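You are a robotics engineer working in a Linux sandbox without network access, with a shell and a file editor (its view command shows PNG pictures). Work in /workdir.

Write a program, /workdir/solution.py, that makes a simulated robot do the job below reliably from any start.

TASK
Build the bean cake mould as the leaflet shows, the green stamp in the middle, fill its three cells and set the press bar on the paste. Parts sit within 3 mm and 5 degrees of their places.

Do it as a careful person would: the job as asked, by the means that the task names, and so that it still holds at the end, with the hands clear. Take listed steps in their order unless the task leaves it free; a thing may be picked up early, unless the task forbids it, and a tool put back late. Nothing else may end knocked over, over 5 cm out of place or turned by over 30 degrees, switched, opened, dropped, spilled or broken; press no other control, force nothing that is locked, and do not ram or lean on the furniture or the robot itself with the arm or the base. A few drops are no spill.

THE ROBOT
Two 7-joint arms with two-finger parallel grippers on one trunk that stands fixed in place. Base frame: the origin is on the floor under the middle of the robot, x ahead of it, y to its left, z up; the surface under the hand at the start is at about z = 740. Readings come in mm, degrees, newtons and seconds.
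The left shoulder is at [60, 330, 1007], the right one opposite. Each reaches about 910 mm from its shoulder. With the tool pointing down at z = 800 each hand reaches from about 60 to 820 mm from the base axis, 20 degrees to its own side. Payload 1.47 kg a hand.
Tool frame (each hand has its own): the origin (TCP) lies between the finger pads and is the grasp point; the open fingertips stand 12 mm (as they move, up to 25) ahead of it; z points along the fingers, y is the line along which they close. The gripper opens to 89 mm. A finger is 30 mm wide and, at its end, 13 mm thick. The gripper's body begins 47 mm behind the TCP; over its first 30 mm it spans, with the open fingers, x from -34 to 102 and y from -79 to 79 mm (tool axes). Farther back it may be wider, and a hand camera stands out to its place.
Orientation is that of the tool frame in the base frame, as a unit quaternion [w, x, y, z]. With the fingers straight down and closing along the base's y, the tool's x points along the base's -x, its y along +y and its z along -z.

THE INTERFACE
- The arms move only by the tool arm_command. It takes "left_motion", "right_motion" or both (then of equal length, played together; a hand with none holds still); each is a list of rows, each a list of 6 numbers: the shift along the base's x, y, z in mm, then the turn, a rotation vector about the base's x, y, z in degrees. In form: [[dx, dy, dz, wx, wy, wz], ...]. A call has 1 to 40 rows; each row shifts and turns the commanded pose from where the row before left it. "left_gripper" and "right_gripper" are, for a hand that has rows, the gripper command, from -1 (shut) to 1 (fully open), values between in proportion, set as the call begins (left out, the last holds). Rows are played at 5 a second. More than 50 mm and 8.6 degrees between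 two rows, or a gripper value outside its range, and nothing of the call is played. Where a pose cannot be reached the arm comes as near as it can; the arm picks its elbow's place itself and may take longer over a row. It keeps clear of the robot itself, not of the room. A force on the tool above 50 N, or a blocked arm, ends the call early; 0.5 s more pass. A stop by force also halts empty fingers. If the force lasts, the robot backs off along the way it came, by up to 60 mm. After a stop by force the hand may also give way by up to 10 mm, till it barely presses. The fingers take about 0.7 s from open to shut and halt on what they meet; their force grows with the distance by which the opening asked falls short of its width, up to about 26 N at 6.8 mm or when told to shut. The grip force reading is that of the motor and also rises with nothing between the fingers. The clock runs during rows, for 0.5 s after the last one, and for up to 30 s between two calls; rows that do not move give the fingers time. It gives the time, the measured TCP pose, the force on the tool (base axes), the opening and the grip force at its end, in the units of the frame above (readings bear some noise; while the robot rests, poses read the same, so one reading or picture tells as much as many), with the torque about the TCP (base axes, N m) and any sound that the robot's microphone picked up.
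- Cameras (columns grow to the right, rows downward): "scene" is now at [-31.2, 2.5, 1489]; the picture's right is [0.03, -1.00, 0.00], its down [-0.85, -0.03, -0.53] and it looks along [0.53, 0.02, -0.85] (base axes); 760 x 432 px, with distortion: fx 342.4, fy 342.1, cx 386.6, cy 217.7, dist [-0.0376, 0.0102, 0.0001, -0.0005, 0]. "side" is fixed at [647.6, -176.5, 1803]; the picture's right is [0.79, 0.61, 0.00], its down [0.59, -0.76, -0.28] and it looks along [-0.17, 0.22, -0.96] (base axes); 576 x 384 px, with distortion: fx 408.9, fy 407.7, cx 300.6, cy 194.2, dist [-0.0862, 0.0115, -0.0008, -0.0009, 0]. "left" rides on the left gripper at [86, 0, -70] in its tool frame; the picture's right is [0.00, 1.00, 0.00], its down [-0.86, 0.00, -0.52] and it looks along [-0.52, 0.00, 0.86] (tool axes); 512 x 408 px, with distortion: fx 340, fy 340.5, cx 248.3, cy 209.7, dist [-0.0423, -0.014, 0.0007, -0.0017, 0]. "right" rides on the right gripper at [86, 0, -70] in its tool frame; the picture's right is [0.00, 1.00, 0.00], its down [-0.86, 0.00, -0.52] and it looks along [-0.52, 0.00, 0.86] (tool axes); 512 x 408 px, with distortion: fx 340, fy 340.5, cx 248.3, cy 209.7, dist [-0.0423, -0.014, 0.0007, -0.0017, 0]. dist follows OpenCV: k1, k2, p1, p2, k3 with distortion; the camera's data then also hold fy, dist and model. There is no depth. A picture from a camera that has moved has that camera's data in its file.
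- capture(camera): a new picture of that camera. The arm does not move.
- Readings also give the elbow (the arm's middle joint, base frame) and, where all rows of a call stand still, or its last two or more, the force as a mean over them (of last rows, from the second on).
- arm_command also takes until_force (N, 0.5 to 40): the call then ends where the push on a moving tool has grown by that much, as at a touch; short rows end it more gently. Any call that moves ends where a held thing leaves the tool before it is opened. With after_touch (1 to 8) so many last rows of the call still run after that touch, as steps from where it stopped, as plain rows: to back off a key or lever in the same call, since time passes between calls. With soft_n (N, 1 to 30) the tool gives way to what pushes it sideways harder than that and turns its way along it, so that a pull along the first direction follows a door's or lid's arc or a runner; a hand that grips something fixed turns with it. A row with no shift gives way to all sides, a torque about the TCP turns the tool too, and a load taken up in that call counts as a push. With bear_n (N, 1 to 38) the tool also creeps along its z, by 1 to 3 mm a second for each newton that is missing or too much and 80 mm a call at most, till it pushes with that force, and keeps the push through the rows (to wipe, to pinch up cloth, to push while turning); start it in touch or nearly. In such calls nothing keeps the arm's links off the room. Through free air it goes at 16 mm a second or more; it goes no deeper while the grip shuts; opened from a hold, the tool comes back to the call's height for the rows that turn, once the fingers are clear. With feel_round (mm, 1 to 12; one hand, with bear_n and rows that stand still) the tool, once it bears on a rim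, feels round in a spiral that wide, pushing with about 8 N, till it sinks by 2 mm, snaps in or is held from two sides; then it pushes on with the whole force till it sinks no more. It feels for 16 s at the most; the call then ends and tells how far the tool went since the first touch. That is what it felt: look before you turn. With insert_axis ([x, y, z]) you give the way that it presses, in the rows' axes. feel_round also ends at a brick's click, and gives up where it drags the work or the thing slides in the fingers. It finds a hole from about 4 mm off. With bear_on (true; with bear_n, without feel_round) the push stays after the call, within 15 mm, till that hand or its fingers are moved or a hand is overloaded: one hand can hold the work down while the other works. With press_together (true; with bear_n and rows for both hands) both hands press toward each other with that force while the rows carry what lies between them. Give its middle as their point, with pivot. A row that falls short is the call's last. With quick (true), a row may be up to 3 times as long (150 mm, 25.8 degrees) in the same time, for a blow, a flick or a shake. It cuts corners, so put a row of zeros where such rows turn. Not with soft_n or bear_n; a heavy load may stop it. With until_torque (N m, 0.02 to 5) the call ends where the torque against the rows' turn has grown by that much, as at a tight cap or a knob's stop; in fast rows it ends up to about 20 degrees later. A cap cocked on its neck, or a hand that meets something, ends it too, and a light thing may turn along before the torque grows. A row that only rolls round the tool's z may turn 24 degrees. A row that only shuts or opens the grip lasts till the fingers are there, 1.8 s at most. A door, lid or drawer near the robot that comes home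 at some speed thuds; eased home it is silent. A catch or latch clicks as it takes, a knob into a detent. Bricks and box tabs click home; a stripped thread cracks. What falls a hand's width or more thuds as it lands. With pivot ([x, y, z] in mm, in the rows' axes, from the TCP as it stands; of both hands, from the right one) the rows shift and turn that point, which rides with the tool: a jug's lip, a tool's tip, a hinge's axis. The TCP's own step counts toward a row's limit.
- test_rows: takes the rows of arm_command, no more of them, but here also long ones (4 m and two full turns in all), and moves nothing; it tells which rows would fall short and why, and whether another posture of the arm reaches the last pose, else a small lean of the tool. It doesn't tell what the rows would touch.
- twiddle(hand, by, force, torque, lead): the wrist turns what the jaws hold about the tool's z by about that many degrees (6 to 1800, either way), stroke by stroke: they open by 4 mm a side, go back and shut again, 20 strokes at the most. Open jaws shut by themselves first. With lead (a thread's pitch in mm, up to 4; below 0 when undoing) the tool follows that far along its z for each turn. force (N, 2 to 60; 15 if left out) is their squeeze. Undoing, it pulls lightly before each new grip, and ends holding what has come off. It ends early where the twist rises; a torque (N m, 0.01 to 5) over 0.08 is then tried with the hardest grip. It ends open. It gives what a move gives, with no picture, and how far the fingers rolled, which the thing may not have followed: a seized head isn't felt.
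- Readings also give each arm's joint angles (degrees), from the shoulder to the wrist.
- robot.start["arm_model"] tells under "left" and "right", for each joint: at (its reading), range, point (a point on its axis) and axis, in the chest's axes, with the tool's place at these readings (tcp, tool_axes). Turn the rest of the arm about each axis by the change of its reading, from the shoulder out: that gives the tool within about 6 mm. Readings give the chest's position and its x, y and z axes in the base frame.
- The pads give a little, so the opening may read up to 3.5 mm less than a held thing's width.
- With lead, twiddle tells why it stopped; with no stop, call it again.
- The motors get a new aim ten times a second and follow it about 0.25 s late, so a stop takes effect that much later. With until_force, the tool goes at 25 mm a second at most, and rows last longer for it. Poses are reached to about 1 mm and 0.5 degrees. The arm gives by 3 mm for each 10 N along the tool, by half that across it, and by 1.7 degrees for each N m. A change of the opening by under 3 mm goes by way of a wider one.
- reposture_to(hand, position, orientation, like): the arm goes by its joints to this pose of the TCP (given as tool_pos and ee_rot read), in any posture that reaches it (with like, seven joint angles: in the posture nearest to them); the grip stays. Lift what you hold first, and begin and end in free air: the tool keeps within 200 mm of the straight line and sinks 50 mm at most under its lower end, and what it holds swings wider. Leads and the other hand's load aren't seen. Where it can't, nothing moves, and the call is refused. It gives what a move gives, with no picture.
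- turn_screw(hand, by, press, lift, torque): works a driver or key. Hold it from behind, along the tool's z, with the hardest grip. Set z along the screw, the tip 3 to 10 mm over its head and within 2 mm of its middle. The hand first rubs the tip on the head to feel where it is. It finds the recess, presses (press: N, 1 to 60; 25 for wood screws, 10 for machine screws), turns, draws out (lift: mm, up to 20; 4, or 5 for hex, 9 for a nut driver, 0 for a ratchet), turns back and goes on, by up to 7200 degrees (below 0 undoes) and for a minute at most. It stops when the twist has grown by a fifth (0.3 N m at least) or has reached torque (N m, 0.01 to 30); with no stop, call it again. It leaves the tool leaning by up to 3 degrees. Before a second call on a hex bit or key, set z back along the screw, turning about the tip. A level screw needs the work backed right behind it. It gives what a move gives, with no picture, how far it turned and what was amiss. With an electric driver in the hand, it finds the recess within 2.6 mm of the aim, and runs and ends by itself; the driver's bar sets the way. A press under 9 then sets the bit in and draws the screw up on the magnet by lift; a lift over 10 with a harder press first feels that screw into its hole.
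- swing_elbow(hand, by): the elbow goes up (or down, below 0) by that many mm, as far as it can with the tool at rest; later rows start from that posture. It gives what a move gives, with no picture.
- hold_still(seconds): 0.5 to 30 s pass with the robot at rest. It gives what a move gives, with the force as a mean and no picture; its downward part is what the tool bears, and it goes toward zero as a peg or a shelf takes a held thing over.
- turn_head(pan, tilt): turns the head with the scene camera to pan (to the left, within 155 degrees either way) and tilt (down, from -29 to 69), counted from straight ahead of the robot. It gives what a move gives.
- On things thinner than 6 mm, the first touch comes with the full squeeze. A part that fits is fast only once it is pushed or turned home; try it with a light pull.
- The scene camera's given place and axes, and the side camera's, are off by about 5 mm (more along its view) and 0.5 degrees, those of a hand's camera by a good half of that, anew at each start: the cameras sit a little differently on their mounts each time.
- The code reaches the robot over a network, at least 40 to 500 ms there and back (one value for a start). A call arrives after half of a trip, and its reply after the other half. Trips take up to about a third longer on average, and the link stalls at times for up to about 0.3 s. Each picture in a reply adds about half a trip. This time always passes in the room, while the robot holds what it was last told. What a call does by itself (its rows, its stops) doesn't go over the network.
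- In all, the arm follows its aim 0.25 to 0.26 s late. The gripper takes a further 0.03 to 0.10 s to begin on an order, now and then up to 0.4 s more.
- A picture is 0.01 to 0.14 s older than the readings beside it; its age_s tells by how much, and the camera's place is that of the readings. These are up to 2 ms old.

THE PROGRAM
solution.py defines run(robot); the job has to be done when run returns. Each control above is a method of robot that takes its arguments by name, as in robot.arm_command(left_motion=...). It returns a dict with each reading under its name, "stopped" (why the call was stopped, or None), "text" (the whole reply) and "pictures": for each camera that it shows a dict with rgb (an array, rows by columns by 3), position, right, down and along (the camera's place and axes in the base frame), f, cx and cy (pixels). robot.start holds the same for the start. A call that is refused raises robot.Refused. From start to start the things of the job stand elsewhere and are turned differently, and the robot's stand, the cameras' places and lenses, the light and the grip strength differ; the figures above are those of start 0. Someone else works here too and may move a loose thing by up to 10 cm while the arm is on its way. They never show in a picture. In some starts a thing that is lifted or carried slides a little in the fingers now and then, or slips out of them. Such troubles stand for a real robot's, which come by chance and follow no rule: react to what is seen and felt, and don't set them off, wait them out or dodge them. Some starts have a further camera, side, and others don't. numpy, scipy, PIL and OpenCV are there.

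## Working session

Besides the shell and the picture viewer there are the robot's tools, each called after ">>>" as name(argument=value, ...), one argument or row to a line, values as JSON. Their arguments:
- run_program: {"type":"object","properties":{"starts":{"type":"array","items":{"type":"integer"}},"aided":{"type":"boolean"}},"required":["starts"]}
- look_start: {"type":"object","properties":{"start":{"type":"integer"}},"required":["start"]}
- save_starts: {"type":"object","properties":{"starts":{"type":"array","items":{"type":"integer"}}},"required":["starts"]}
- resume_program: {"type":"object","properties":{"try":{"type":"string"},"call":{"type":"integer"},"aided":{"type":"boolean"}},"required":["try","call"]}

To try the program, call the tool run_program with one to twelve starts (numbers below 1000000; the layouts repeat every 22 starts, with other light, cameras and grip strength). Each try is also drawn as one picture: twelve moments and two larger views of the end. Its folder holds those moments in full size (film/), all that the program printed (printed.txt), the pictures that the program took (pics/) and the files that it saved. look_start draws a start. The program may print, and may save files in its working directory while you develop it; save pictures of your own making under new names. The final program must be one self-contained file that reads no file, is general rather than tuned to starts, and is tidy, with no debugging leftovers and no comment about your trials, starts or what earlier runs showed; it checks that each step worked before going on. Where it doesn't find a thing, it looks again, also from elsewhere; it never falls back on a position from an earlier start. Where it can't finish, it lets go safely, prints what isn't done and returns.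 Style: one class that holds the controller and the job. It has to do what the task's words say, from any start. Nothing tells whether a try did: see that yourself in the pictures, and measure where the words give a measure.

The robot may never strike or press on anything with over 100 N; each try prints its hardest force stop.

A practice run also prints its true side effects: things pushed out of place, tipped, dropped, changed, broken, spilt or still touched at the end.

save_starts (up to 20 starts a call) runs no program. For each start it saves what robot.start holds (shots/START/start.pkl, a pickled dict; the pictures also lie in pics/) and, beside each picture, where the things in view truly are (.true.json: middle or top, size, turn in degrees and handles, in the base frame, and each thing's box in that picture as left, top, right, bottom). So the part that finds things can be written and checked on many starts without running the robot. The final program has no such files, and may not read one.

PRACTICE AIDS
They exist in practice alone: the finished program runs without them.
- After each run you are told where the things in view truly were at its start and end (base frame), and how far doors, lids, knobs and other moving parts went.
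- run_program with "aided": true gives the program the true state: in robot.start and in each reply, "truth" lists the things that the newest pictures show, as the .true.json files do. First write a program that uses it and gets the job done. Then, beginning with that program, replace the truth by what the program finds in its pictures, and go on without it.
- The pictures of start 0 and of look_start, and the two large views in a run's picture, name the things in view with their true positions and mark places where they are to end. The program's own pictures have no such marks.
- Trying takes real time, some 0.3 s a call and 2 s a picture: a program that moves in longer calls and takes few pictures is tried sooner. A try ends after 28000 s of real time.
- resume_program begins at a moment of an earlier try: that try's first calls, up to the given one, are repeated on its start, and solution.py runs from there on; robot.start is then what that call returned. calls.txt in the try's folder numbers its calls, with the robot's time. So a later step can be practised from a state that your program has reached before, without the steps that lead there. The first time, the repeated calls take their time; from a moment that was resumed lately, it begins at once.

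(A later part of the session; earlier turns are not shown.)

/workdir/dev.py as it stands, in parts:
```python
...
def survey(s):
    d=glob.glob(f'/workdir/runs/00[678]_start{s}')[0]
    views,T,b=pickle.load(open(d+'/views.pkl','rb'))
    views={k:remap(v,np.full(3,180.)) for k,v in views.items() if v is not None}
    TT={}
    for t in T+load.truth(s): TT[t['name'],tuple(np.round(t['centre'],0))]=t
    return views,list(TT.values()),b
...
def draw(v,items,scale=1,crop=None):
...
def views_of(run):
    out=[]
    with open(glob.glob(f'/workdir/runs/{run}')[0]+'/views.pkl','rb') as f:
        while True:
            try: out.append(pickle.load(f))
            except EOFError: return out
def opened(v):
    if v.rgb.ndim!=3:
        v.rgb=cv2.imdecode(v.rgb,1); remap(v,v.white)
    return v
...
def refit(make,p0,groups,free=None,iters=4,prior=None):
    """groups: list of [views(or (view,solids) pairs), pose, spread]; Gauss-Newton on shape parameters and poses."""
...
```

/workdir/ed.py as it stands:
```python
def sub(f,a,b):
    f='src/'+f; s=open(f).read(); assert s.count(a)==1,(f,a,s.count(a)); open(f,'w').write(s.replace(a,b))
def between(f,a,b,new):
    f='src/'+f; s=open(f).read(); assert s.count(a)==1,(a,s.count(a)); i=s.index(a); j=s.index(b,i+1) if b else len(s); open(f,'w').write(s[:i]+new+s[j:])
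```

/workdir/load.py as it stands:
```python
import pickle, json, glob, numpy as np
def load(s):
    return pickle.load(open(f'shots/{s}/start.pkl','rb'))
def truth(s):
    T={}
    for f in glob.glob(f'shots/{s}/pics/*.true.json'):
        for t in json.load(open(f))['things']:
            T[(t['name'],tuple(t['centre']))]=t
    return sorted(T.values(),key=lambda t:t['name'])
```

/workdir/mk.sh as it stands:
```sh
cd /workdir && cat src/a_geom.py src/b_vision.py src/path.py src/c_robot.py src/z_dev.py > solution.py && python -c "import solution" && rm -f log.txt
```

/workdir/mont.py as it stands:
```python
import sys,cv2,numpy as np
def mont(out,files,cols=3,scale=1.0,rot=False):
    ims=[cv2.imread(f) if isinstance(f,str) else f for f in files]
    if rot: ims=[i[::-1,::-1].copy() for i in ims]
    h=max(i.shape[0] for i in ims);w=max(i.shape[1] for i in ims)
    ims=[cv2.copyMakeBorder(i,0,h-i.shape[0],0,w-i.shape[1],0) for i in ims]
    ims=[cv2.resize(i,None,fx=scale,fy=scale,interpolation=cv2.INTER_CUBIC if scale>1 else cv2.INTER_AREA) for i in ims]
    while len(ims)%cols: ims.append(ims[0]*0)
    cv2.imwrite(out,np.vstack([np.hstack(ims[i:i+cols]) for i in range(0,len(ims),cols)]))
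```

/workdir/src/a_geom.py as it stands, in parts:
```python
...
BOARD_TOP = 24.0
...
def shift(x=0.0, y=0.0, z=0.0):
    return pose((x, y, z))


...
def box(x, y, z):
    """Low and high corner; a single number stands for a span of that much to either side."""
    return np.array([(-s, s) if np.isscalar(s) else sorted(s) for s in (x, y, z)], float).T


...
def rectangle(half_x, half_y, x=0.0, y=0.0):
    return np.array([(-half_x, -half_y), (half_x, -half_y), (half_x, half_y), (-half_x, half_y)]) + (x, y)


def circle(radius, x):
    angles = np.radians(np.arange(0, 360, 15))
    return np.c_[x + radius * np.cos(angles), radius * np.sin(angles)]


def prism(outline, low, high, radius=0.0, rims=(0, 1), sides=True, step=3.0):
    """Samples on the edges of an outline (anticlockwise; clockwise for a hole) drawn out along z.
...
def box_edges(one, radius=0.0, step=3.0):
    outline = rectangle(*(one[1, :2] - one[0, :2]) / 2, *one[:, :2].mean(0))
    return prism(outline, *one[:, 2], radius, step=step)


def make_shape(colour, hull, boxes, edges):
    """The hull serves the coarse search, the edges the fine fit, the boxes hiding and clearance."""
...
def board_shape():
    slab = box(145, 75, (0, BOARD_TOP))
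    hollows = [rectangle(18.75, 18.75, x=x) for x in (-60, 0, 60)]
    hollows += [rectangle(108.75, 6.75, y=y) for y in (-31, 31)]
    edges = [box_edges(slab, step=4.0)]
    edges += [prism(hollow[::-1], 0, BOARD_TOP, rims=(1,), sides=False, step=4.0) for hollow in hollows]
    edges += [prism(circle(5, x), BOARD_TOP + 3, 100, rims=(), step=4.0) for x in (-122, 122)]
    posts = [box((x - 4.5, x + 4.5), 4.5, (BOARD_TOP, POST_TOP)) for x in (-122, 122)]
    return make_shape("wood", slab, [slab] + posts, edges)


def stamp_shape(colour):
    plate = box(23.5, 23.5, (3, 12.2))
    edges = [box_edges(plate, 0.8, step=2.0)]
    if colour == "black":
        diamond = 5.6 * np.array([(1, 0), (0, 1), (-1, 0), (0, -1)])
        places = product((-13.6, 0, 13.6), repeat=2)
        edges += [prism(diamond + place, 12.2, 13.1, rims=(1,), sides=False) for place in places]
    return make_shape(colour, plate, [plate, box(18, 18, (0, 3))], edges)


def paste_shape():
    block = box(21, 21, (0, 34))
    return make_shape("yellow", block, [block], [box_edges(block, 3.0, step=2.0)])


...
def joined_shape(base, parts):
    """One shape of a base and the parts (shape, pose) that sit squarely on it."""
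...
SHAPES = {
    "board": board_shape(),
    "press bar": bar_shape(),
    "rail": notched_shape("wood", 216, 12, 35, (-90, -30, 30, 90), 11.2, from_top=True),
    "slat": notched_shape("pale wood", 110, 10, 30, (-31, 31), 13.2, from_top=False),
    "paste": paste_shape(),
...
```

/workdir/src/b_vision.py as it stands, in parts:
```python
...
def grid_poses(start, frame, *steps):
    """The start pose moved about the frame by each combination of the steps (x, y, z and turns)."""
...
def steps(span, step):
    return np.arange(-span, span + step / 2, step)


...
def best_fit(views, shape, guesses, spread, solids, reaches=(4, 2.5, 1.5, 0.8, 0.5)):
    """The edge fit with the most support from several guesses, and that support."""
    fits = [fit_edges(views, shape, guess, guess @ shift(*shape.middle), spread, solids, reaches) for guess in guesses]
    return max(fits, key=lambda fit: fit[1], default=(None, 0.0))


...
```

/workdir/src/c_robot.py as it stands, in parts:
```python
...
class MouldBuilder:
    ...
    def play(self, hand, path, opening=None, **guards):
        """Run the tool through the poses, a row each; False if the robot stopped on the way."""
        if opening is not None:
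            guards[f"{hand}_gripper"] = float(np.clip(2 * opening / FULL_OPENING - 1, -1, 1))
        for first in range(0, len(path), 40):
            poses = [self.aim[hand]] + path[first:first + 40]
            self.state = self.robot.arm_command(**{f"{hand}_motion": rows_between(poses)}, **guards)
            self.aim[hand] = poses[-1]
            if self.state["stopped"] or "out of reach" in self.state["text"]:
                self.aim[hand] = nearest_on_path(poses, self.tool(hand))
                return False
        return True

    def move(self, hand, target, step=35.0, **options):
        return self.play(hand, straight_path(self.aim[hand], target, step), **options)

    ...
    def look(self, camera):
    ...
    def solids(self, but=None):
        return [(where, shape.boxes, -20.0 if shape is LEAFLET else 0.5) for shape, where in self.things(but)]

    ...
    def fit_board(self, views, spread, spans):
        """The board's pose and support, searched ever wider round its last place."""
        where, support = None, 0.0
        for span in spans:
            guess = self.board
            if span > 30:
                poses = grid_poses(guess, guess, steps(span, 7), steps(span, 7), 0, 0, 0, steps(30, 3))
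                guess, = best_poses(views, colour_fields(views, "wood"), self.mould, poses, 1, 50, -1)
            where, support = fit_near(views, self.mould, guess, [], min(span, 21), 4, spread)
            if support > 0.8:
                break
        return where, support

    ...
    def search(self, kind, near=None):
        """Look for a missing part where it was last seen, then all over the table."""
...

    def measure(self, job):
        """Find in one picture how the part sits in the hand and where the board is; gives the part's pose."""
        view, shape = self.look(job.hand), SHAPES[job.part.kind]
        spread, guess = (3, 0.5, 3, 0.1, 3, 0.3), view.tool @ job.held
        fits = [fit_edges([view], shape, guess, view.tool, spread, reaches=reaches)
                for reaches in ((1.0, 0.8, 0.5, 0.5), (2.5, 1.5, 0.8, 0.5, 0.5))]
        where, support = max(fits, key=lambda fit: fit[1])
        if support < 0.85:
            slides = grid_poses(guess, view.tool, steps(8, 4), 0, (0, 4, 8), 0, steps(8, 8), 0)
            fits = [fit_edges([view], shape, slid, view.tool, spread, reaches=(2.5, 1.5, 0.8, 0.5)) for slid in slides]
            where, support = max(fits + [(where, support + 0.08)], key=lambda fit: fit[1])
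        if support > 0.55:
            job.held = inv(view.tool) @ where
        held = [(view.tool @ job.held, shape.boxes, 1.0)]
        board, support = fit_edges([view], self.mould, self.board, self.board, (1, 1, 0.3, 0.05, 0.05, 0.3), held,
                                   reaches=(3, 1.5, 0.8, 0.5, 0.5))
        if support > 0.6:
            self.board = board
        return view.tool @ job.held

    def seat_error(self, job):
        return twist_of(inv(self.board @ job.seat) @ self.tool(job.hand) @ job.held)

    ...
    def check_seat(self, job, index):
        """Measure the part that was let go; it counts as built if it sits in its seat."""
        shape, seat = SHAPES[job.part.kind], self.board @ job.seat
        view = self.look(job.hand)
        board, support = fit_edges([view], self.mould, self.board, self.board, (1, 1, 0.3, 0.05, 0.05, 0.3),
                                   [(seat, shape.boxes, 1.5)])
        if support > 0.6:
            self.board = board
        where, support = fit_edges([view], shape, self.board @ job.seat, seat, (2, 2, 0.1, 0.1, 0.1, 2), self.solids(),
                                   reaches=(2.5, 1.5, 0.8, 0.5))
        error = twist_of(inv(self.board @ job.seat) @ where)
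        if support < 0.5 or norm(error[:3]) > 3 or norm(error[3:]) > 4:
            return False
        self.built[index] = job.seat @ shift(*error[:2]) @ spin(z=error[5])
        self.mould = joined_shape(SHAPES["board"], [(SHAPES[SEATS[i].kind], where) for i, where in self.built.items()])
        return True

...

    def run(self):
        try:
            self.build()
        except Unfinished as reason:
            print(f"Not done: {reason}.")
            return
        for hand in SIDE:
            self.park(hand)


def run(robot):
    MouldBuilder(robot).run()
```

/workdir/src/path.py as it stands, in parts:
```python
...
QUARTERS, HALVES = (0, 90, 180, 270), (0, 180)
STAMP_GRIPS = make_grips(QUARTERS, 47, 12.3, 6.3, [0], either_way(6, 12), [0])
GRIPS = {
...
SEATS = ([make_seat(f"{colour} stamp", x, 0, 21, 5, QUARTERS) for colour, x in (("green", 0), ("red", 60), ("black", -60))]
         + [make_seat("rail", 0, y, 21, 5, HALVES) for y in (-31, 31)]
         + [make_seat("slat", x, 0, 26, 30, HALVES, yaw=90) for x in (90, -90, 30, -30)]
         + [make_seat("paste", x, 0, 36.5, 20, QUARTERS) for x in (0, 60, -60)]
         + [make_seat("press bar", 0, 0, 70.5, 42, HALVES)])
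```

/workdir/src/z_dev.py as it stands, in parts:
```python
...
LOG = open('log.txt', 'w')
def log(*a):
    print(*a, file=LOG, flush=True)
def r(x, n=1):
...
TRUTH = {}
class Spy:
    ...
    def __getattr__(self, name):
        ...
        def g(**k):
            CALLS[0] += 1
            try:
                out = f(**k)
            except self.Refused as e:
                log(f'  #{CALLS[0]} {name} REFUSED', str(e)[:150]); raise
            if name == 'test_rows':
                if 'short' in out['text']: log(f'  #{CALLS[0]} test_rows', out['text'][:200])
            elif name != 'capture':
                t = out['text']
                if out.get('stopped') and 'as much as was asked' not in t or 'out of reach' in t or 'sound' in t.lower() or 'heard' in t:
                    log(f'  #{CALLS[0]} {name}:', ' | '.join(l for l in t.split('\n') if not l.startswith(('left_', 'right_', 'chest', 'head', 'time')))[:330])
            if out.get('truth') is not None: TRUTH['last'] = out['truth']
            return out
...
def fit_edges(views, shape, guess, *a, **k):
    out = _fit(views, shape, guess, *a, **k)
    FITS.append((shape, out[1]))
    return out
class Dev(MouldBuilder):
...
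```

```bash
cd /workdir && python3 - <<'E'
from ed import *
sub('a_geom.py','(3, 12.2))','(4, 13))')
sub('a_geom.py','12.2, 13.1,','13, 13.9,')
sub('a_geom.py','box(18, 18, (0, 3))','box(18, 18, (0, 4))')
sub('a_geom.py','slab = box(145, 75, (0, BOARD_TOP))','slab = box(144.8, 74.8, (0, BOARD_TOP))')
sub('a_geom.py','block = box(21, 21, (0, 34))','block = box(20.9, 20.9, (0, 33.8))')
sub('a_geom.py','box_edges(block, 3.0,','box_edges(block, 2.8,')
sub('path.py','47, 12.3, 6.3','47, 13, 7')
sub('path.py','36.5, 20','36, 20'); sub('path.py','70.5, 42','70, 42')
between('c_robot.py','    def measure','    def seat_error','''    def measure(self, job):
        """Find in one picture how the part sits in the hand and where the board is."""
        view, shape = self.look(job.hand), SHAPES[job.part.kind]
        spread, guess = (3, 0.5, 3, 0.1, 3, 0.3), view.tool @ job.held
        mould = [(self.board, self.mould.boxes, -0.5)]
        fits = [fit_edges([view], shape, guess, view.tool, spread, mould, reaches)
                for reaches in ((1.0, 0.8, 0.5, 0.5), (2.5, 1.5, 0.8, 0.5, 0.5))]
        where, support = max(fits, key=lambda fit: fit[1])
        if support < 0.85:
            slides = grid_poses(guess, view.tool, steps(8, 4), 0, (0, 4, 8), 0, steps(8, 8), 0)
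            fits = [fit_edges([view], shape, slid, view.tool, spread, mould, (2.5, 1.5, 0.8, 0.5)) for slid in slides]
            where, support = max(fits + [(where, support + 0.08)], key=lambda fit: fit[1])
        if support > 0.55:
            job.held = inv(view.tool) @ where
        held = [(view.tool @ job.held, shape.boxes, 1.0)]
        board, support = fit_edges([view], self.mould, self.board, self.board, (1, 1, 0.3, 0.05, 0.05, 0.3), held,
                                   reaches=(3, 1.5, 0.8, 0.5, 0.5))
        if support > 0.55:
            self.board = board

''')
sub('c_robot.py','''                return True
            self.play(hand, [self.aim''','''                return True
            if job.part.kind == "paste":
                continue
            self.play(hand, [self.aim''')
sub('c_robot.py','''        where, support = fit_edges([view], shape, self.board @ job.seat, seat, (2, 2, 0.1, 0.1, 0.1, 2), self.solids(),
                                   reaches=(2.5, 1.5, 0.8, 0.5))
''','''        seat = self.board @ job.seat
        guesses = grid_poses(seat, seat, steps(3, 3), steps(3, 3), 0, 0, 0, 0) if job.part.kind == "paste" else [seat]
        where, support = best_fit([view], shape, guesses, (2, 2, 0.1, 0.1, 0.1, 2), self.solids(), (2.5, 1.5, 0.8, 0.5))
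''')
sub('z_dev.py','''def log(*a):
    print(*a, file=LOG, flush=True)''','''BRIEF = open('brief.txt', 'w')
def log(*a):
    print(*a, file=LOG, flush=True)
def brief(*a, end='\\n'):
    print(*a, file=BRIEF, flush=True, end=end)''')
sub('z_dev.py','''def run(robot):
    Dev(Spy(robot)).run()''','''    def run(self):
        try:
            super().run()
        finally:
            if len(self.built) < len(SEATS):
                for c in ('left', 'right', 'scene'): self.look(c)
                if TRUTH.get('last'): log('TRUTH', [(t['name'], t['centre'], t['yaw'], t['tilt']) for t in TRUTH['last'] if t['tilt']])
def run(robot):
    Dev(Spy(robot)).run()''')
sub('z_dev.py',"if not l.startswith(('left_', 'right_', 'chest', 'head', 'time'))","if not l.startswith(('left_', 'right_', 'chest', 'head', 'time', 'left joints allow', 'right joints allow'))")
E
sh mk.sh
cat > sm.py <<'E'
# sm.py RUNGLOB : one line per try, plus the odd events
import sys,glob,re,numpy as np
for d in sorted(glob.glob('/workdir/runs/'+sys.argv[1])):
    L=open(d+'/log.txt').read().split('\n'); out=[]; cur=''
    for l in L:
        s=l.strip()
        if s.startswith('TAKE'):
            w=s.split(); k=w[1]; hand=[x for x in w if x in('left','right')][0]; v=[x for x in w if re.match(r'v\d',x)][0]
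            m=re.search(r'tilt (\d+) cant (-?\d+)',s); cur=f'{k}{hand[0].upper()}{v}'+(f'/l{m[1]}' if m[1]!='0' else '')+(f'/c{m[2]}' if m[2]!='0' else '')+':'; out.append(cur); h0=None; n=0
        elif s.startswith('refind False'): out.append('MOVED')
        elif s.startswith('took False'): out.append('NOTAKE')
        elif s.startswith('took True'): h0=np.array(s.split('held')[1].split(),float)
        elif s.startswith('meas'):
            h=np.array(s.split('| held')[1].split('sup')[0].split(),float); n+=1
            if h0 is not None and (abs(h-h0)[[0,2,4]]>2.2).any(): out.append('SLIDE(%s %.0f,%.0f,%.0f)'%(s.split()[2],*(h-h0)[[0,2,4]]))
            h0=h
            sup=float(s.split('sup ')[1][:4]); bs=float(s.split('| land')[0].split()[-1])
            if sup<0.7: out.append(f'sup{sup}@{s.split()[2]}')
            if bs<0.55: out.append(f'bsup{bs}@{s.split()[2]}')
        elif 'first touch' in s: out.append('feel'+('' if 'it sank' in s else '!'))
        elif s.startswith('SEATED'): out.append(f'ok{n};' if n>4 else 'ok;')
        elif s.startswith(('meas','refind','searched','survey')) or not s:
            if s.startswith('survey') and ('missing []' not in s or 'False' in s): out.append(s[s.index('missing'):])
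        else: out.append('<'+s[:170]+'>')
    t=' '.join(out)
    t=re.sub(r'(\w+)([LR])v\d+: ok;',r'\1',t)
    print(d.split('/')[-1],t,'\n')
E
```

```text
(no output)
```

>>> run_program(
  starts=[22,23,24,25,26,27],
  aided=true,
)

```text
start 22: the program ran to its end; ended at 730 s after 382 calls; force stops 0; side effects: none; picture: runs/014_start22/film.png
truly, at the start (base frame, mm): mould board middle [366.0, 19.0, 796.0], turned -94.0 degrees; mould rail middle [420.0, 412.0, 757.0], turned 88.0 degrees; mould rail middle [355.0, 322.0, 757.0], turned 81.0 degrees; cross slat middle [667.0, 394.0, 755.0], turned -174.0 degrees; cross slat middle [546.0, 333.0, 755.0], turned -146.0 degrees; cross slat middle [273.0, 323.0, 755.0], turned 64.0 degrees; cross slat middle [451.0, 219.0, 755.0], turned -7.0 degrees; flower stamp middle [278.0, -374.0, 748.0], turned -33.0 degrees; ring stamp middle [260.0, -180.0, 748.0], turned -78.0 degrees; lattice stamp middle [293.0, -279.0, 748.0], turned 19.0 degrees; bean paste block middle [418.0, -348.0, 761.0], turned -11.0 degrees; bean paste block middle [422.0, -202.0, 761.0], turned 142.0 degrees; bean paste block middle [515.0, -306.0, 757.0], turned -54.0 degrees; press bar middle [513.0, -102.0, 765.0], turned 95.0 degrees; paste tray middle [411.0, -282.0, 744.0], turned -94.0 degrees; leaflet middle [667.0, -66.0, 873.0], turned -88.0 degrees
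truly, at the end (base frame, mm): mould board middle [360.0, 17.0, 796.0], turned -93.0 degrees; mould rail middle [329.0, 18.0, 778.0], turned 87.0 degrees; mould rail middle [392.0, 15.0, 778.0], turned 86.0 degrees; cross slat middle [359.0, -13.0, 781.0], turned 177.0 degrees; cross slat middle [366.0, 106.0, 781.0], turned 177.0 degrees; cross slat middle [355.0, -73.0, 781.0], turned -3.0 degrees; cross slat middle [362.0, 47.0, 781.0], turned -3.0 degrees; flower stamp middle [364.0, 77.0, 769.0], turned -3.0 degrees; ring stamp middle [361.0, 17.0, 769.0], turned -93.0 degrees; lattice stamp middle [357.0, -43.0, 769.0], turned 87.0 degrees; bean paste block middle [362.0, 76.0, 793.0], turned 87.0 degrees; bean paste block middle [359.0, 14.0, 793.0], turned 177.0 degrees; bean paste block middle [357.0, -42.0, 793.0], turned -3.0 degrees; press bar middle [360.0, 16.0, 835.0], turned 87.0 degrees; ribbed tin middle [324.0, -630.0, 759.0], turned -90.0 degrees; ribbed tin middle [494.0, -630.0, 759.0], turned -90.0 degrees

start 23: the program ran to its end; ended at 374 s after 213 calls; force stops 0; side effects: none; picture: runs/014_start23/film.png
truly, at the start (base frame, mm): mould board middle [529.0, 28.0, 796.0], turned -88.0 degrees; mould rail middle [476.0, 354.0, 757.0], turned 75.0 degrees; mould rail middle [609.0, 376.0, 757.0], turned 133.0 degrees; cross slat middle [831.0, 317.0, 755.0], turned -118.0 degrees; cross slat middle [679.0, 159.0, 755.0], turned 20.0 degrees; cross slat middle [745.0, 305.0, 755.0], turned -82.0 degrees; cross slat middle [582.0, 241.0, 755.0], turned -160.0 degrees; flower stamp middle [485.0, -423.0, 748.0], turned -98.0 degrees; ring stamp middle [706.0, -230.0, 748.0], turned -6.0 degrees; lattice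 stamp middle [503.0, -318.0, 748.0], turned -155.0 degrees; bean paste block middle [774.0, -380.0, 757.0], turned -7.0 degrees; bean paste block middle [471.0, -218.0, 757.0], turned -47.0 degrees; bean paste block middle [718.0, -305.0, 757.0], turned -43.0 degrees; press bar middle [704.0, -50.0, 765.0], turned -90.0 degrees; paste tray middle [609.0, -320.0, 744.0], turned -90.0 degrees
truly, at the end (base frame, mm): mould board middle [528.0, 27.0, 796.0], turned -88.0 degrees; mould rail middle [497.0, 25.0, 778.0], turned 91.0 degrees; mould rail middle [560.0, 27.0, 778.0], turned 92.0 degrees; cross slat middle [831.0, 317.0, 755.0], turned -118.0 degrees; cross slat middle [666.0, 154.0, 755.0], turned 21.0 degrees; cross slat middle [745.0, 305.0, 755.0], turned -82.0 degrees; cross slat middle [526.0, 116.0, 781.0], turned -178.0 degrees; flower stamp middle [527.0, 87.0, 769.0], turned -88.0 degrees; ring stamp middle [528.0, 27.0, 769.0], turned 2.0 degrees; lattice stamp middle [530.0, -34.0, 769.0], turned -88.0 degrees; bean paste block middle [774.0, -380.0, 757.0], turned -7.0 degrees; bean paste block middle [471.0, -218.0, 757.0], turned -47.0 degrees; bean paste block middle [718.0, -305.0, 757.0], turned -43.0 degrees; press bar middle [704.0, -50.0, 765.0], turned -90.0 degrees; leaflet middle [900.0, -54.0, 873.0], turned -90.0 degrees; ribbed tin middle [524.0, -680.0, 759.0], turned -90.0 degrees
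Not done: carry or insert.

start 24: the program ran to its end; ended at 213 s after 126 calls; force stops 0; side effects: none; picture: runs/014_start24/film.png
truly, at the start (base frame, mm): mould board middle [528.0, -105.0, 796.0], turned -91.0 degrees; mould rail middle [497.0, 231.0, 757.0], turned -84.0 degrees; mould rail middle [705.0, 164.0, 757.0], turned 173.0 degrees; cross slat middle [700.0, 286.0, 755.0], turned 122.0 degrees; cross slat middle [445.0, 154.0, 755.0], turned 83.0 degrees; cross slat middle [693.0, 33.0, 755.0], turned 11.0 degrees; cross slat middle [672.0, 84.0, 755.0], turned -9.0 degrees; flower stamp middle [698.0, -371.0, 748.0], turned -66.0 degrees; ring stamp middle [467.0, -328.0, 748.0], turned 161.0 degrees; lattice stamp middle [463.0, -466.0, 748.0], turned -124.0 degrees; bean paste block middle [661.0, -475.0, 757.0], turned -161.0 degrees; bean paste block middle [556.0, -498.0, 761.0], turned -179.0 degrees; bean paste block middle [464.0, -582.0, 757.0], turned 39.0 degrees; press bar middle [694.0, -145.0, 765.0], turned -90.0 degrees; paste tray middle [567.0, -404.0, 744.0], turned -89.0 degrees
truly, at the end (base frame, mm): mould board middle [528.0, -105.0, 796.0], turned -91.0 degrees; mould rail middle [497.0, 231.0, 757.0], turned -84.0 degrees; mould rail middle [705.0, 164.0, 757.0], turned 173.0 degrees; cross slat middle [700.0, 286.0, 755.0], turned 122.0 degrees; cross slat middle [445.0, 154.0, 755.0], turned 83.0 degrees; cross slat middle [693.0, 33.0, 755.0], turned 11.0 degrees; cross slat middle [672.0, 84.0, 755.0], turned -9.0 degrees; flower stamp middle [529.0, -44.0, 769.0], turned -1.0 degrees; ring stamp middle [529.0, -105.0, 769.0], turned -180.0 degrees; lattice stamp middle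 [520.0, -158.0, 774.0], turned -91.0 degrees; bean paste block middle [661.0, -475.0, 757.0], turned -161.0 degrees; bean paste block middle [556.0, -498.0, 761.0], turned -179.0 degrees; bean paste block middle [464.0, -582.0, 757.0], turned 39.0 degrees; press bar middle [694.0, -145.0, 765.0], turned -90.0 degrees; paste tray middle [567.0, -404.0, 744.0], turned -89.0 degrees; leaflet middle [873.0, -120.0, 873.0], turned -87.0 degrees
Not done: carry or insert.

start 25: the program ran to its end; ended at 693 s after 405 calls; force stops 0; side effects: none; picture: runs/014_start25/film.png
truly, at the start (base frame, mm): mould board middle [523.0, -70.0, 796.0], turned -90.0 degrees; mould rail middle [447.0, 271.0, 757.0], turned -91.0 degrees; mould rail middle [513.0, 246.0, 757.0], turned -83.0 degrees; cross slat middle [666.0, 262.0, 755.0], turned -66.0 degrees; cross slat middle [870.0, 235.0, 755.0], turned 107.0 degrees; cross slat middle [594.0, 188.0, 755.0], turned -65.0 degrees; cross slat middle [716.0, 147.0, 755.0], turned 1.0 degrees; flower stamp middle [466.0, -385.0, 748.0], turned 38.0 degrees; ring stamp middle [521.0, -265.0, 748.0], turned -75.0 degrees; lattice stamp middle [724.0, -245.0, 748.0], turned -99.0 degrees; bean paste block middle [625.0, -394.0, 761.0], turned -12.0 degrees; bean paste block middle [615.0, -466.0, 761.0], turned -6.0 degrees; bean paste block middle [833.0, -346.0, 757.0], turned 39.0 degrees; press bar middle [733.0, -39.0, 765.0], turned -80.0 degrees; paste tray middle [622.0, -373.0, 744.0], turned -91.0 degrees
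truly, at the end (base frame, mm): mould board middle [522.0, -72.0, 796.0], turned -90.0 degrees; mould rail middle [553.0, -71.0, 778.0], turned -90.0 degrees; mould rail middle [491.0, -71.0, 778.0], turned -90.0 degrees; cross slat middle [522.0, -42.0, 781.0], turned -180.0 degrees; cross slat middle [523.0, -101.0, 781.0], turned 0.0 degrees; cross slat middle [522.0, 18.0, 781.0], turned 180.0 degrees; cross slat middle [522.0, -161.0, 781.0], turned 0.0 degrees; flower stamp middle [522.0, -12.0, 769.0], turned 90.0 degrees; ring stamp middle [523.0, -71.0, 769.0], turned 0.0 degrees; lattice stamp middle [522.0, -131.0, 769.0], turned -90.0 degrees; bean paste block middle [524.0, -73.0, 793.0], turned 0.0 degrees; bean paste block middle [522.0, -11.0, 793.0], turned 0.0 degrees; bean paste block middle [521.0, -130.0, 793.0], turned 90.0 degrees; press bar middle [522.0, -71.0, 835.0], turned -90.0 degrees; bean dumpling pack middle [504.0, 705.0, 749.0], turned -86.0 degrees; ribbed tin middle [524.0, -730.0, 759.0], turned -90.0 degrees

start 26: the program ran to its end; ended at 431 s after 212 calls; force stops 0; side effects: none; picture: runs/014_start26/film.png
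truly, at the start (base frame, mm): mould board middle [552.0, 32.0, 796.0], turned -96.0 degrees; mould rail middle [494.0, 360.0, 757.0], turned -95.0 degrees; mould rail middle [533.0, 332.0, 757.0], turned -90.0 degrees; cross slat middle [854.0, 301.0, 755.0], turned 121.0 degrees; cross slat middle [438.0, 303.0, 755.0], turned -76.0 degrees; cross slat middle [611.0, 298.0, 755.0], turned -23.0 degrees; cross slat middle [745.0, 364.0, 755.0], turned -42.0 degrees; flower stamp middle [468.0, -389.0, 748.0], turned -176.0 degrees; ring stamp middle [734.0, -249.0, 748.0], turned -100.0 degrees; lattice stamp middle [497.0, -242.0, 748.0], turned 65.0 degrees; bean paste block middle [609.0, -314.0, 761.0], turned -172.0 degrees; bean paste block middle [486.0, -317.0, 757.0], turned -24.0 degrees; bean paste block middle [743.0, -364.0, 757.0], turned 151.0 degrees; press bar middle [714.0, 114.0, 765.0], turned -99.0 degrees; paste tray middle [609.0, -270.0, 744.0], turned -90.0 degrees
truly, at the end (base frame, mm): mould board middle [582.0, 27.0, 796.0], turned -96.0 degrees; mould rail middle [613.0, 24.0, 778.0], turned -96.0 degrees; mould rail middle [552.0, 30.0, 778.0], turned -96.0 degrees; cross slat middle [854.0, 301.0, 755.0], turned 121.0 degrees; cross slat middle [592.0, 117.0, 781.0], turned 174.0 degrees; cross slat middle [611.0, 298.0, 755.0], turned -23.0 degrees; cross slat middle [745.0, 364.0, 755.0], turned -42.0 degrees; flower stamp middle [588.0, 86.0, 769.0], turned -96.0 degrees; ring stamp middle [582.0, 26.0, 769.0], turned -95.0 degrees; lattice stamp middle [576.0, -32.0, 769.0], turned 84.0 degrees; bean paste block middle [609.0, -314.0, 761.0], turned -172.0 degrees; bean paste block middle [486.0, -317.0, 757.0], turned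 -24.0 degrees; bean paste block middle [743.0, -364.0, 757.0], turned 151.0 degrees; press bar middle [714.0, 114.0, 765.0], turned -99.0 degrees; ribbed tin middle [524.0, -630.0, 759.0], turned -90.0 degrees; leaflet middle [886.0, -8.0, 873.0], turned -86.0 degrees
Not done: the slat could not be seated.

start 27: the program ran to its end; ended at 683 s after 351 calls; force stops 0; side effects: none; picture: runs/014_start27/film.png
truly, at the start (base frame, mm): mould board middle [466.0, -20.0, 796.0], turned -93.0 degrees; mould rail middle [416.0, 340.0, 757.0], turned -79.0 degrees; mould rail middle [493.0, 256.0, 757.0], turned -92.0 degrees; cross slat middle [705.0, 288.0, 755.0], turned -25.0 degrees; cross slat middle [566.0, 313.0, 755.0], turned -78.0 degrees; cross slat middle [655.0, 393.0, 755.0], turned 152.0 degrees; cross slat middle [662.0, 146.0, 755.0], turned -110.0 degrees; flower stamp middle [402.0, -390.0, 748.0], turned 179.0 degrees; ring stamp middle [439.0, -248.0, 748.0], turned 87.0 degrees; lattice stamp middle [657.0, -284.0, 748.0], turned 120.0 degrees; bean paste block middle [752.0, -412.0, 757.0], turned 77.0 degrees; bean paste block middle [472.0, -381.0, 757.0], turned 176.0 degrees; bean paste block middle [673.0, -411.0, 757.0], turned -43.0 degrees; press bar middle [669.0, -72.0, 765.0], turned -84.0 degrees; paste tray middle [559.0, -320.0, 744.0], turned -90.0 degrees
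truly, at the end (base frame, mm): mould board middle [460.0, -21.0, 796.0], turned -92.0 degrees; mould rail middle [490.0, -22.0, 778.0], turned -92.0 degrees; mould rail middle [428.0, -21.0, 778.0], turned -92.0 degrees; cross slat middle [460.0, 9.0, 781.0], turned -2.0 degrees; cross slat middle [457.0, -111.0, 781.0], turned 178.0 degrees; cross slat middle [458.0, -52.0, 781.0], turned 178.0 degrees; cross slat middle [462.0, 69.0, 781.0], turned 178.0 degrees; flower stamp middle [462.0, 38.0, 769.0], turned 178.0 degrees; ring stamp middle [460.0, -21.0, 769.0], turned 88.0 degrees; lattice stamp middle [458.0, -81.0, 769.0], turned 88.0 degrees; bean paste block middle [461.0, 40.0, 793.0], turned 88.0 degrees; bean paste block middle [470.0, -391.0, 757.0], turned 177.0 degrees; bean paste block middle [460.0, -21.0, 793.0], turned -1.0 degrees; press bar middle [669.0, -72.0, 765.0], turned -84.0 degrees; paste tray middle [559.0, -320.0, 744.0], turned -90.0 degrees; ribbed tin middle [474.0, -680.0, 759.0], turned -90.0 degrees
Not done: carry or insert.
```

```bash
cd /workdir; python3 sm.py '014*'
```

```text
014_start22 greenRv14: feel ok5; redRv23/l6: ok; black rail rail slatLv55/l24: SLIDE(v59 -4,-2,-2) ok7; slatLv66/l24: ok; slatLv74: feel ok5; slatLv83: ok5; paste paste pasteRv108/l8: ok; press 

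014_start23 green redRv22: feel ok5; black railLv39: SLIDE(v43 -1,4,0) SLIDE(v44 0,3,0) ok; rail slatLv55/l24: ok; slatLv63/l24: <#210 arm_command: stopped in row 10 (left hand): the held thing left the tool; the commanded pose is now the measured one> <CARRY FAILED #210 v66 open 0.0> <TRUTH []> 

014_start24 greenRv14/l6: feel ok5; red blackRv31: sup0.47@v36 <#122 arm_command: stopped in row 1 (right hand): the held thing left the tool; the commanded pose is now the measured one> sup0.5@v37 <TRUTH []> 

014_start25 greenRv14: feel ok5; red black railLv39: feel ok5; railLv48: bsup0.54@v54 bsup0.53@v55 ok; slatLv56/l24: ok; slatLv64/l24: ok; slat slatLv80/l10/c22: feel ok5; paste paste pasteRv105/l23: ok; pressRv113/c6: MOVED NOTAKE <SEARCH #361 v116 press bar [732.8 -37.4 739.8]> pressRv117/c6: MOVED NOTAKE <SEARCH #374 v120 press bar [733.  -37.8 739.8]> pressRv121/c6: ok; 

014_start26 green red black rail railLv47: SLIDE(v51 0,4,-0) ok; slatLv55/l24: ok; slatLv63/l30: <#202 arm_command: left hand out of reach, approached as far as the arm can: row 2 (row 2: the arm is stretched; short by 20.0 mm and 0.0 degrees)> NOTAKE slatLv63/l24: <#203 arm_command: left hand out of reach, approached as far as the arm can: row 1 (row 1: the arm is stretched; short by 10.0 mm and 0.0 degrees)> NOTAKE slatLv63/l30: <#204 arm_command: left hand out of reach, approached as far as the arm can: row 1 (row 1: the arm is stretched; short by 21.0 mm and 0.0 degrees)> NOTAKE slatLv63/l24: <#205 arm_command: left hand out of reach, approached as far as the arm can: row 1 (row 1: the arm is stretched; short by 16.0 mm and 0.0 degrees)> NOTAKE slatLv63/l24: <#206 arm_command: left hand out of reach, approached as far as the arm can: row 1 (row 1: the arm is stretched; short by 9.0 mm and 0.0 degrees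)> NOTAKE slatLv63/l36: <#209 arm_command: left hand out of reach, approached as far as the arm can: row 1 (row 1: the arm is stretched; short by 24.0 mm and 0.0 degrees)> NOTAKE <TRUTH []> 

014_start27 greenRv14: feel ok5; redRv23: ok5; blackRv32: feel ok5; railLv41: feel ok5; railLv50: feel ok5; slatLv59/l24: ok; slatLv67/l24: SLIDE(v75 -1,3,1) ok5; slatLv76/l10: feel ok5; slatLv85: feel ok5; pasteRv94: SLIDE(v98 0,5,0) ok; paste pasteRv110: <#348 arm_command: stopped in row 9 (right hand): the held thing left the tool; the commanded pose is now the measured one> <CARRY FAILED #348 v113 open 37.2> <TRUTH []> 
```

```bash
cd /workdir && cat > lg.sh <<'E'
#!/bin/sh
# lg.sh RUN FROM TO  (view numbers)
awk -v a="v$2" -v b="v$3" '{for(i=1;i<=NF;i++){if($i==a)p=1}} p{print} {for(i=1;i<=NF;i++){if($i==b&&p)exit}}' /workdir/runs/$1/log.txt | sed 's/| held/|h/; s/| board/|b/; s/| land/|l/; s/-0\.0/0/g; s/ 0\.0/ 0/g' | cut -c1-${4:-200}
E
chmod +x lg.sh; awk '/meas/{split($0,a,"board"); split(a[2],b," "); if (b[1]^2+b[2]^2>2.5) print}' runs/014_start26/log.txt | cut -c1-200; head -1 runs/014_start26/log.txt; echo; ./lg.sh 014_start24 31 37; echo; ./lg.sh 014_start22 92 115 | grep -v refind
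```

```text
survey #59 v15 board 582.0 26.8 740.1 0.0 -0.0 84.3 missing [] leaflet 787 -7 740 0 0 2

  SEATED #105 v31 0.2 0 -0.1 sup 1.00 0.91
TAKE black stamp right #105 v31 t=182 at 463 -466 740 56 cost 0.3 tilt 0 cant 0 cam 56 -> 89
  refind True -0.2 0.1 0 -0.2 sup 1.00
  refind True 0.2 0.1 0 0.1 sup 1.00
  refind True -0.3 -0.1 0 -0.1 sup 0.99
  took True #115 v34 open 46.5 held -0.2 0 1.2 0 0 0
  meas #119 v35 off -1.5 -0.7 105.0 0.2 -0.4 -0.2 |h 0 0 1.3 0 0.3 -0.2 sup 0.94x2 |b 0.3 0.5 0 0.1 0.98 |l -1.7 0.4 -0.7 0.3 F 0 -0 -0
  meas #121 v36 off 1.1 0.5 20.5 -0.1 0.1 -0.2 |h 0 0 1.3 0 0.3 -0.2 sup 0.47x47 |b 0.1 0 -0.1 0 0.94 |l -0.2 -0.4 -0.5 0.2 F -0 -0 1
  #122 arm_command: stopped in row 1 (right hand): the held thing left the tool; the commanded pose is now the measured one
  meas #123 v37 off 1.1 0.5 20.7 -0.1 0 -0.2 |h 0 0 1.3 0 0.3 -0.2 sup 0.50x47 |b 0.1 -0.1 -0.1 0 0.95 |l 0 -0.3 -0.7 0.2 F -0 -0 -0

  SEATED #282 v92 -0.3 -0.5 -0.3 sup 0.72 0.67
TAKE paste right #282 v92 t=558 at 422 -202 742 52 cost 5.8 tilt 0 cant 0 cam 52 -> 87
  took True #293 v95 open 41.7 held 0.1 0 -0.7 0 0 0
  meas #297 v96 off 2.4 -1.6 91.1 -0.1 -1.1 0 |h -0.6 0.2 -0.1 0 1.2 0.1 sup 1.00x2 |b -2.3 -1.1 0.9 -0.3 0.73 |l 0.1 3.0 0.3 0.3 F 0 -0 -1
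  meas #299 v97 off 0.1 1.5 36.4 -0.1 0.1 -0.1 |h -0.2 0.2 -0.6 0 1.1 0.1 sup 1.00x2 |b -0.2 0.4 -0.1 -0.1 0.76 |l 0.3 1.1 -0.9 0.2 F -0 1 -2
  meas #301 v98 off -0.4 1.2 25.2 -0.1 0.1 -0.1 |h -0.2 0.2 -0.6 0 1.1 0.1 sup 1.00x2 |b 0 -0.2 0.1 0 0.76 |l 0.3 1.0 -2.3 0 F 0 0 -1
  meas #304 v99 off -0.4 0.4 1.4 -0.2 0 -0.1 |h -0.3 0.2 -0.5 0 1.1 0.1 sup 1.00x2 |b 0.3 0.4 0.1 0 0.75 |l 0.3 0.2 -0.2 0.1 F 0 1 0
  SEATED #307 v100 -1.7 0.6 0.1 sup 0.72 0.51 0.51 0.39 1.00 1.00 1.00 1.00 1.00 0.59
TAKE paste right #307 v100 t=602 at 418 -348 741 79 cost 7.6 tilt 0 cant 0 cam -11 -> 87
  took True #317 v103 open 41.9 held -0.5 0 -1.5 0 0 0
  meas #321 v104 off 1.7 0.4 93.8 -0.1 -0.1 -0.3 |h -0.6 0.2 -1.6 0 0.1 0.1 sup 1.00x2 |b -0.1 -0.3 0.1 0 0.91 |l -0.3 -1.0 -1.4 0.2 F -0 0 -0
  meas #323 v105 off -1.2 2.4 33.8 -0.3 -0.1 -0.2 |h -0.7 0.1 -1.6 0 0.2 0.1 sup 0.96x2 |b 0.1 0.2 0.3 -0.1 0.77 |l -1.8 0.2 0.9 0.3 F 0 0 -0
  meas #325 v106 off -1.7 0.9 22.7 0.1 0 -0.3 |h -0.6 0.1 -1.6 0 0.2 0.1 sup 0.99x2 |b 0 0 0 0 0.81 |l -1.3 1.5 0.4 0.2 F 0 1 -0
  meas #328 v107 off 1.7 -0.5 0.5 -0.1 0.2 -0.3 |h -0.5 0.2 -1.8 0 0.2 0.1 sup 1.00x2 |b 0.7 -0.9 1.6 0.1 0.69 |l 0.4 -0.3 0 0.3 F -0 0 -1
  SEATED #331 v108 1.6 -0.8 0 sup 0.78 0.67 0.99 0.99 0.67 0.99 0.99 0.43 0.99 0.99
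TAKE paste right #331 v108 t=641 at 515 -306 739 36 cost 10.8 tilt 8 cant 0 cam -144 -> -93
  took True #341 v111 open 42.1 held 0.1 0 -0.8 0 0 0
  meas #345 v112 off -1.4 -0.7 93.8 -0.2 -0.8 0.1 |h 0.1 0.2 -0.9 0 -0.2 -0.1 sup 1.00x2 |b 0.8 0.4 -0.8 0 0.80 |l 1.1 -0.5 -1.8 0.1 F 0 0 -1
  meas #347 v113 off -0.2 -1.9 35.6 -0.3 -0.2 0.1 |h 0 0.2 -0.9 0 -0.2 -0.1 sup 0.99x2 |b -0.2 0.3 0.2 0 0.75 |l 1.3 -2.1 -0.7 -0.1 F 1 -0 -1
  meas #349 v114 off 0.1 0.9 23.0 -0.2 -0.1 0 |h 0.1 0.2 -0.9 0.1 -0.1 -0.1 sup 0.99x2 |b 0 -0.4 0.5 0 0.77 |l 1.1 -1.1 -0.3 0 F 0 1 -1
  meas #352 v115 off 1.2 -0.5 0 -0.1 0.2 0 |h 0 0.2 -0.9 0.1 0 -0.1 sup 1.00x2 |b 0 0.1 0.3 -0.1 0.69 |l -0.5 -0.7 -0.3 0 F 0 -0 0
```

```bash
cd /workdir && export OMP_NUM_THREADS=1; python3 - <<'E'
from dev import *
ims=[]
V=views_of('014_start24'); ims+=[draw(opened(V[i]),[],1) for i in (35,36,37)]
print([ (t['centre'],t['tilt']) for i in (35,36,37,38) for t in V[i].truth if 'latt' in t['name']])
V=views_of('014_start23'); ims+=[draw(opened(V[i]),[],1) for i in (66,67)]
V=views_of('014_start27'); ims+=[draw(opened(V[i]),[],1) for i in (115,)]
mont('pics/m.png',ims,3)
E
sed -n '118,124p' runs/014_start24/calls.txt | cut -c1-200; sed -n '208,212p' runs/014_start23/calls.txt | cut -c1-300;  sed -n '346,350p' runs/014_start27/calls.txt | cut -c1-300
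```

```text
[([528.0, -166.0, 874.0], 0), ([520.0, -158.0, 774.0], 0), ([520.0, -158.0, 774.0], 0), ([520.0, -158.0, 774.0], 0)]
118 203.9 s arm_command
119 204.1 s capture
120 208.3 s arm_command
121 208.4 s capture
122 210.5 s arm_command
123 210.7 s capture
124 212.1 s capture
208 367.8 s capture
209 369.7 s arm_command
210 372.4 s arm_command
211 372.7 s capture
212 373.1 s capture
346 676.7 s arm_command
347 678.2 s arm_command
348 681.2 s arm_command
349 681.6 s capture
350 682.2 s capture
```

View /workdir/pics/m.png

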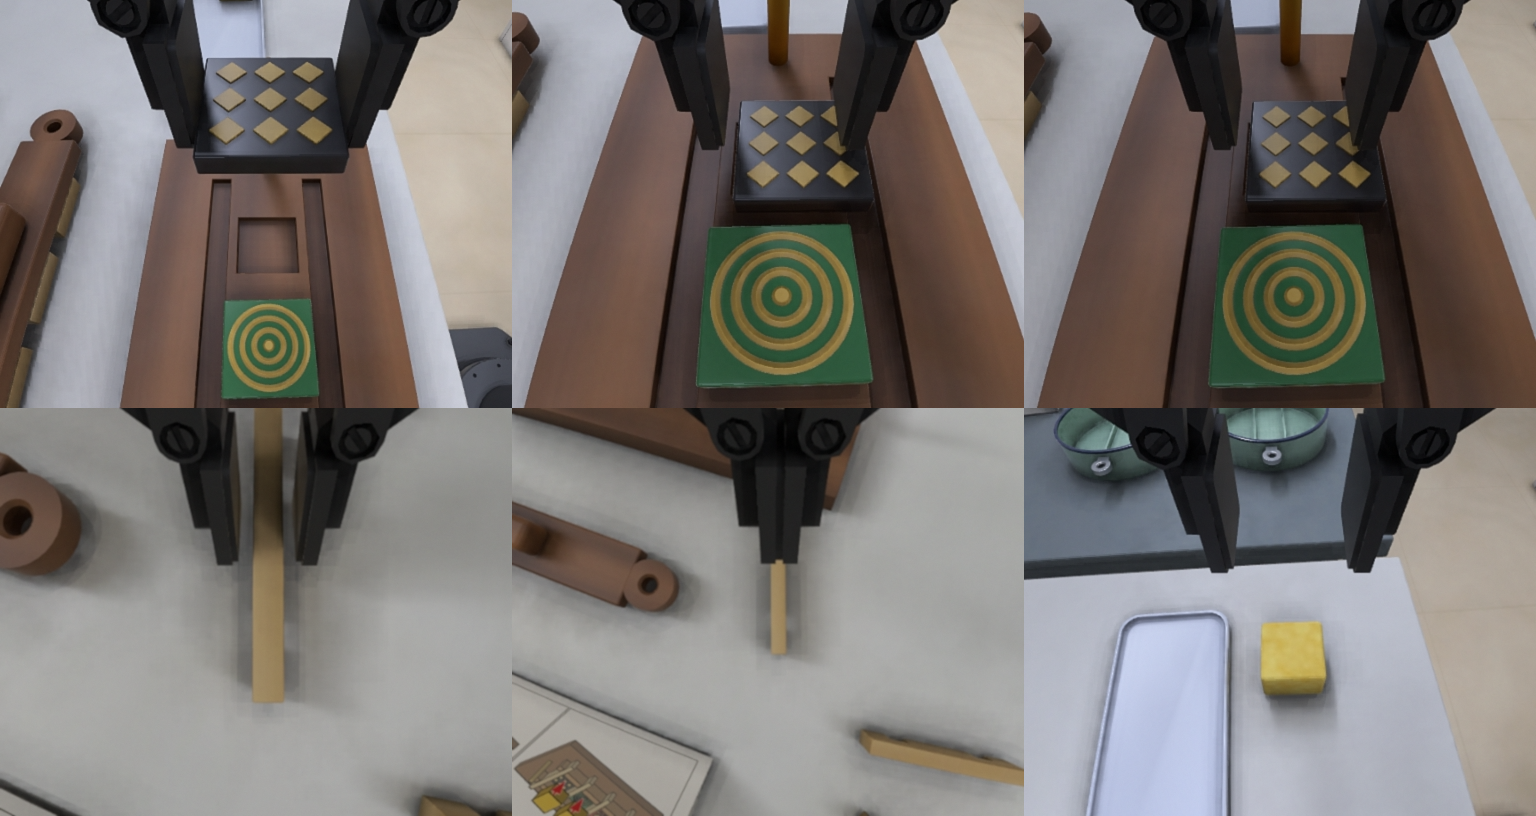

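```bash
cd /workdir && export OMP_NUM_THREADS=1; cat > t10.py <<'E'
from dev import *
def board(thick):
    slab = box(144.8, 74.8, (24-thick, 24))
    hollows = [rectangle(18.75, 18.75, x=x) for x in (-60, 0, 60)]+[rectangle(108.75, 6.75, y=y) for y in (-31, 31)]
    edges = [box_edges(slab, step=4.07)]+[prism(hollow[::-1], 0, BOARD_TOP, rims=(1,), sides=False, step=4.07) for hollow in hollows]
    edges += [prism(circle(5, x), BOARD_TOP + 3, 100, rims=(), step=4.0) for x in (-122, 122)]
    return make_shape("wood", slab, [slab], edges)
for run in ('013_start8','014_start25','014_start22'):
    V=views_of(run); G=[]
    for i,v in enumerate(V):
        if v.caller=='check_seat' and len(v.built) in (4,5,6):
            v=opened(v); G.append([[v],v.board,(3,3,3,1,1,1),[(v.board@w,SHAPES[SEATS[k].kind].boxes,1) for k,w in v.built.items() if k<3 or k>4]+[(v.board@v.job['seat'],SHAPES['slat'].boxes,2)]*(len(v.built)>4)]); B=v.built
    def make(t,z): return joined_shape(board(t),[(SHAPES['rail'],shift(z=z-21)@B[k]) for k in (3,4)])
    print(run,refit(make,(24,20),G,iters=5)[:2])
    G=[]
    for i in (1,2,3,4,8,9,10,11):
        v=opened(V[i]); w,s=fit_edges([v],SHAPES['board'],V[14].board,V[14].board,(5,5,5,1,1,1)); G.append([[v],w,(5,5,5,1,1,1),[]])
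    print(refit(board,(25,),G)[:2])
E
python3 t10.py; python3 - <<'E'
from dev import *
V=views_of('014_start25'); ims=[]
for i in (2,3):
    v=opened(V[i]); w,s=fit_edges([v],SHAPES['board'],V[14].board,V[14].board,(5,5,5,1,1,1)); ims.append(cv2.resize(draw(v,[('board',w)],3,crop=30),None,fx=.8,fy=.8,interpolation=cv2.INTER_AREA))
mont('pics/m.png',ims,2)
E
```

```text
013_start8 (array([24.  , 20.25]), array([300.  ,   0.04]))
(array([23.53]), array([0.06]))
014_start25 (array([24.  , 20.39]), array([300.  ,   0.04]))
(array([23.53]), array([0.07]))
014_start22 (array([24.  , 19.59]), array([300.  ,   0.05]))
(array([24.26]), array([0.08]))
```

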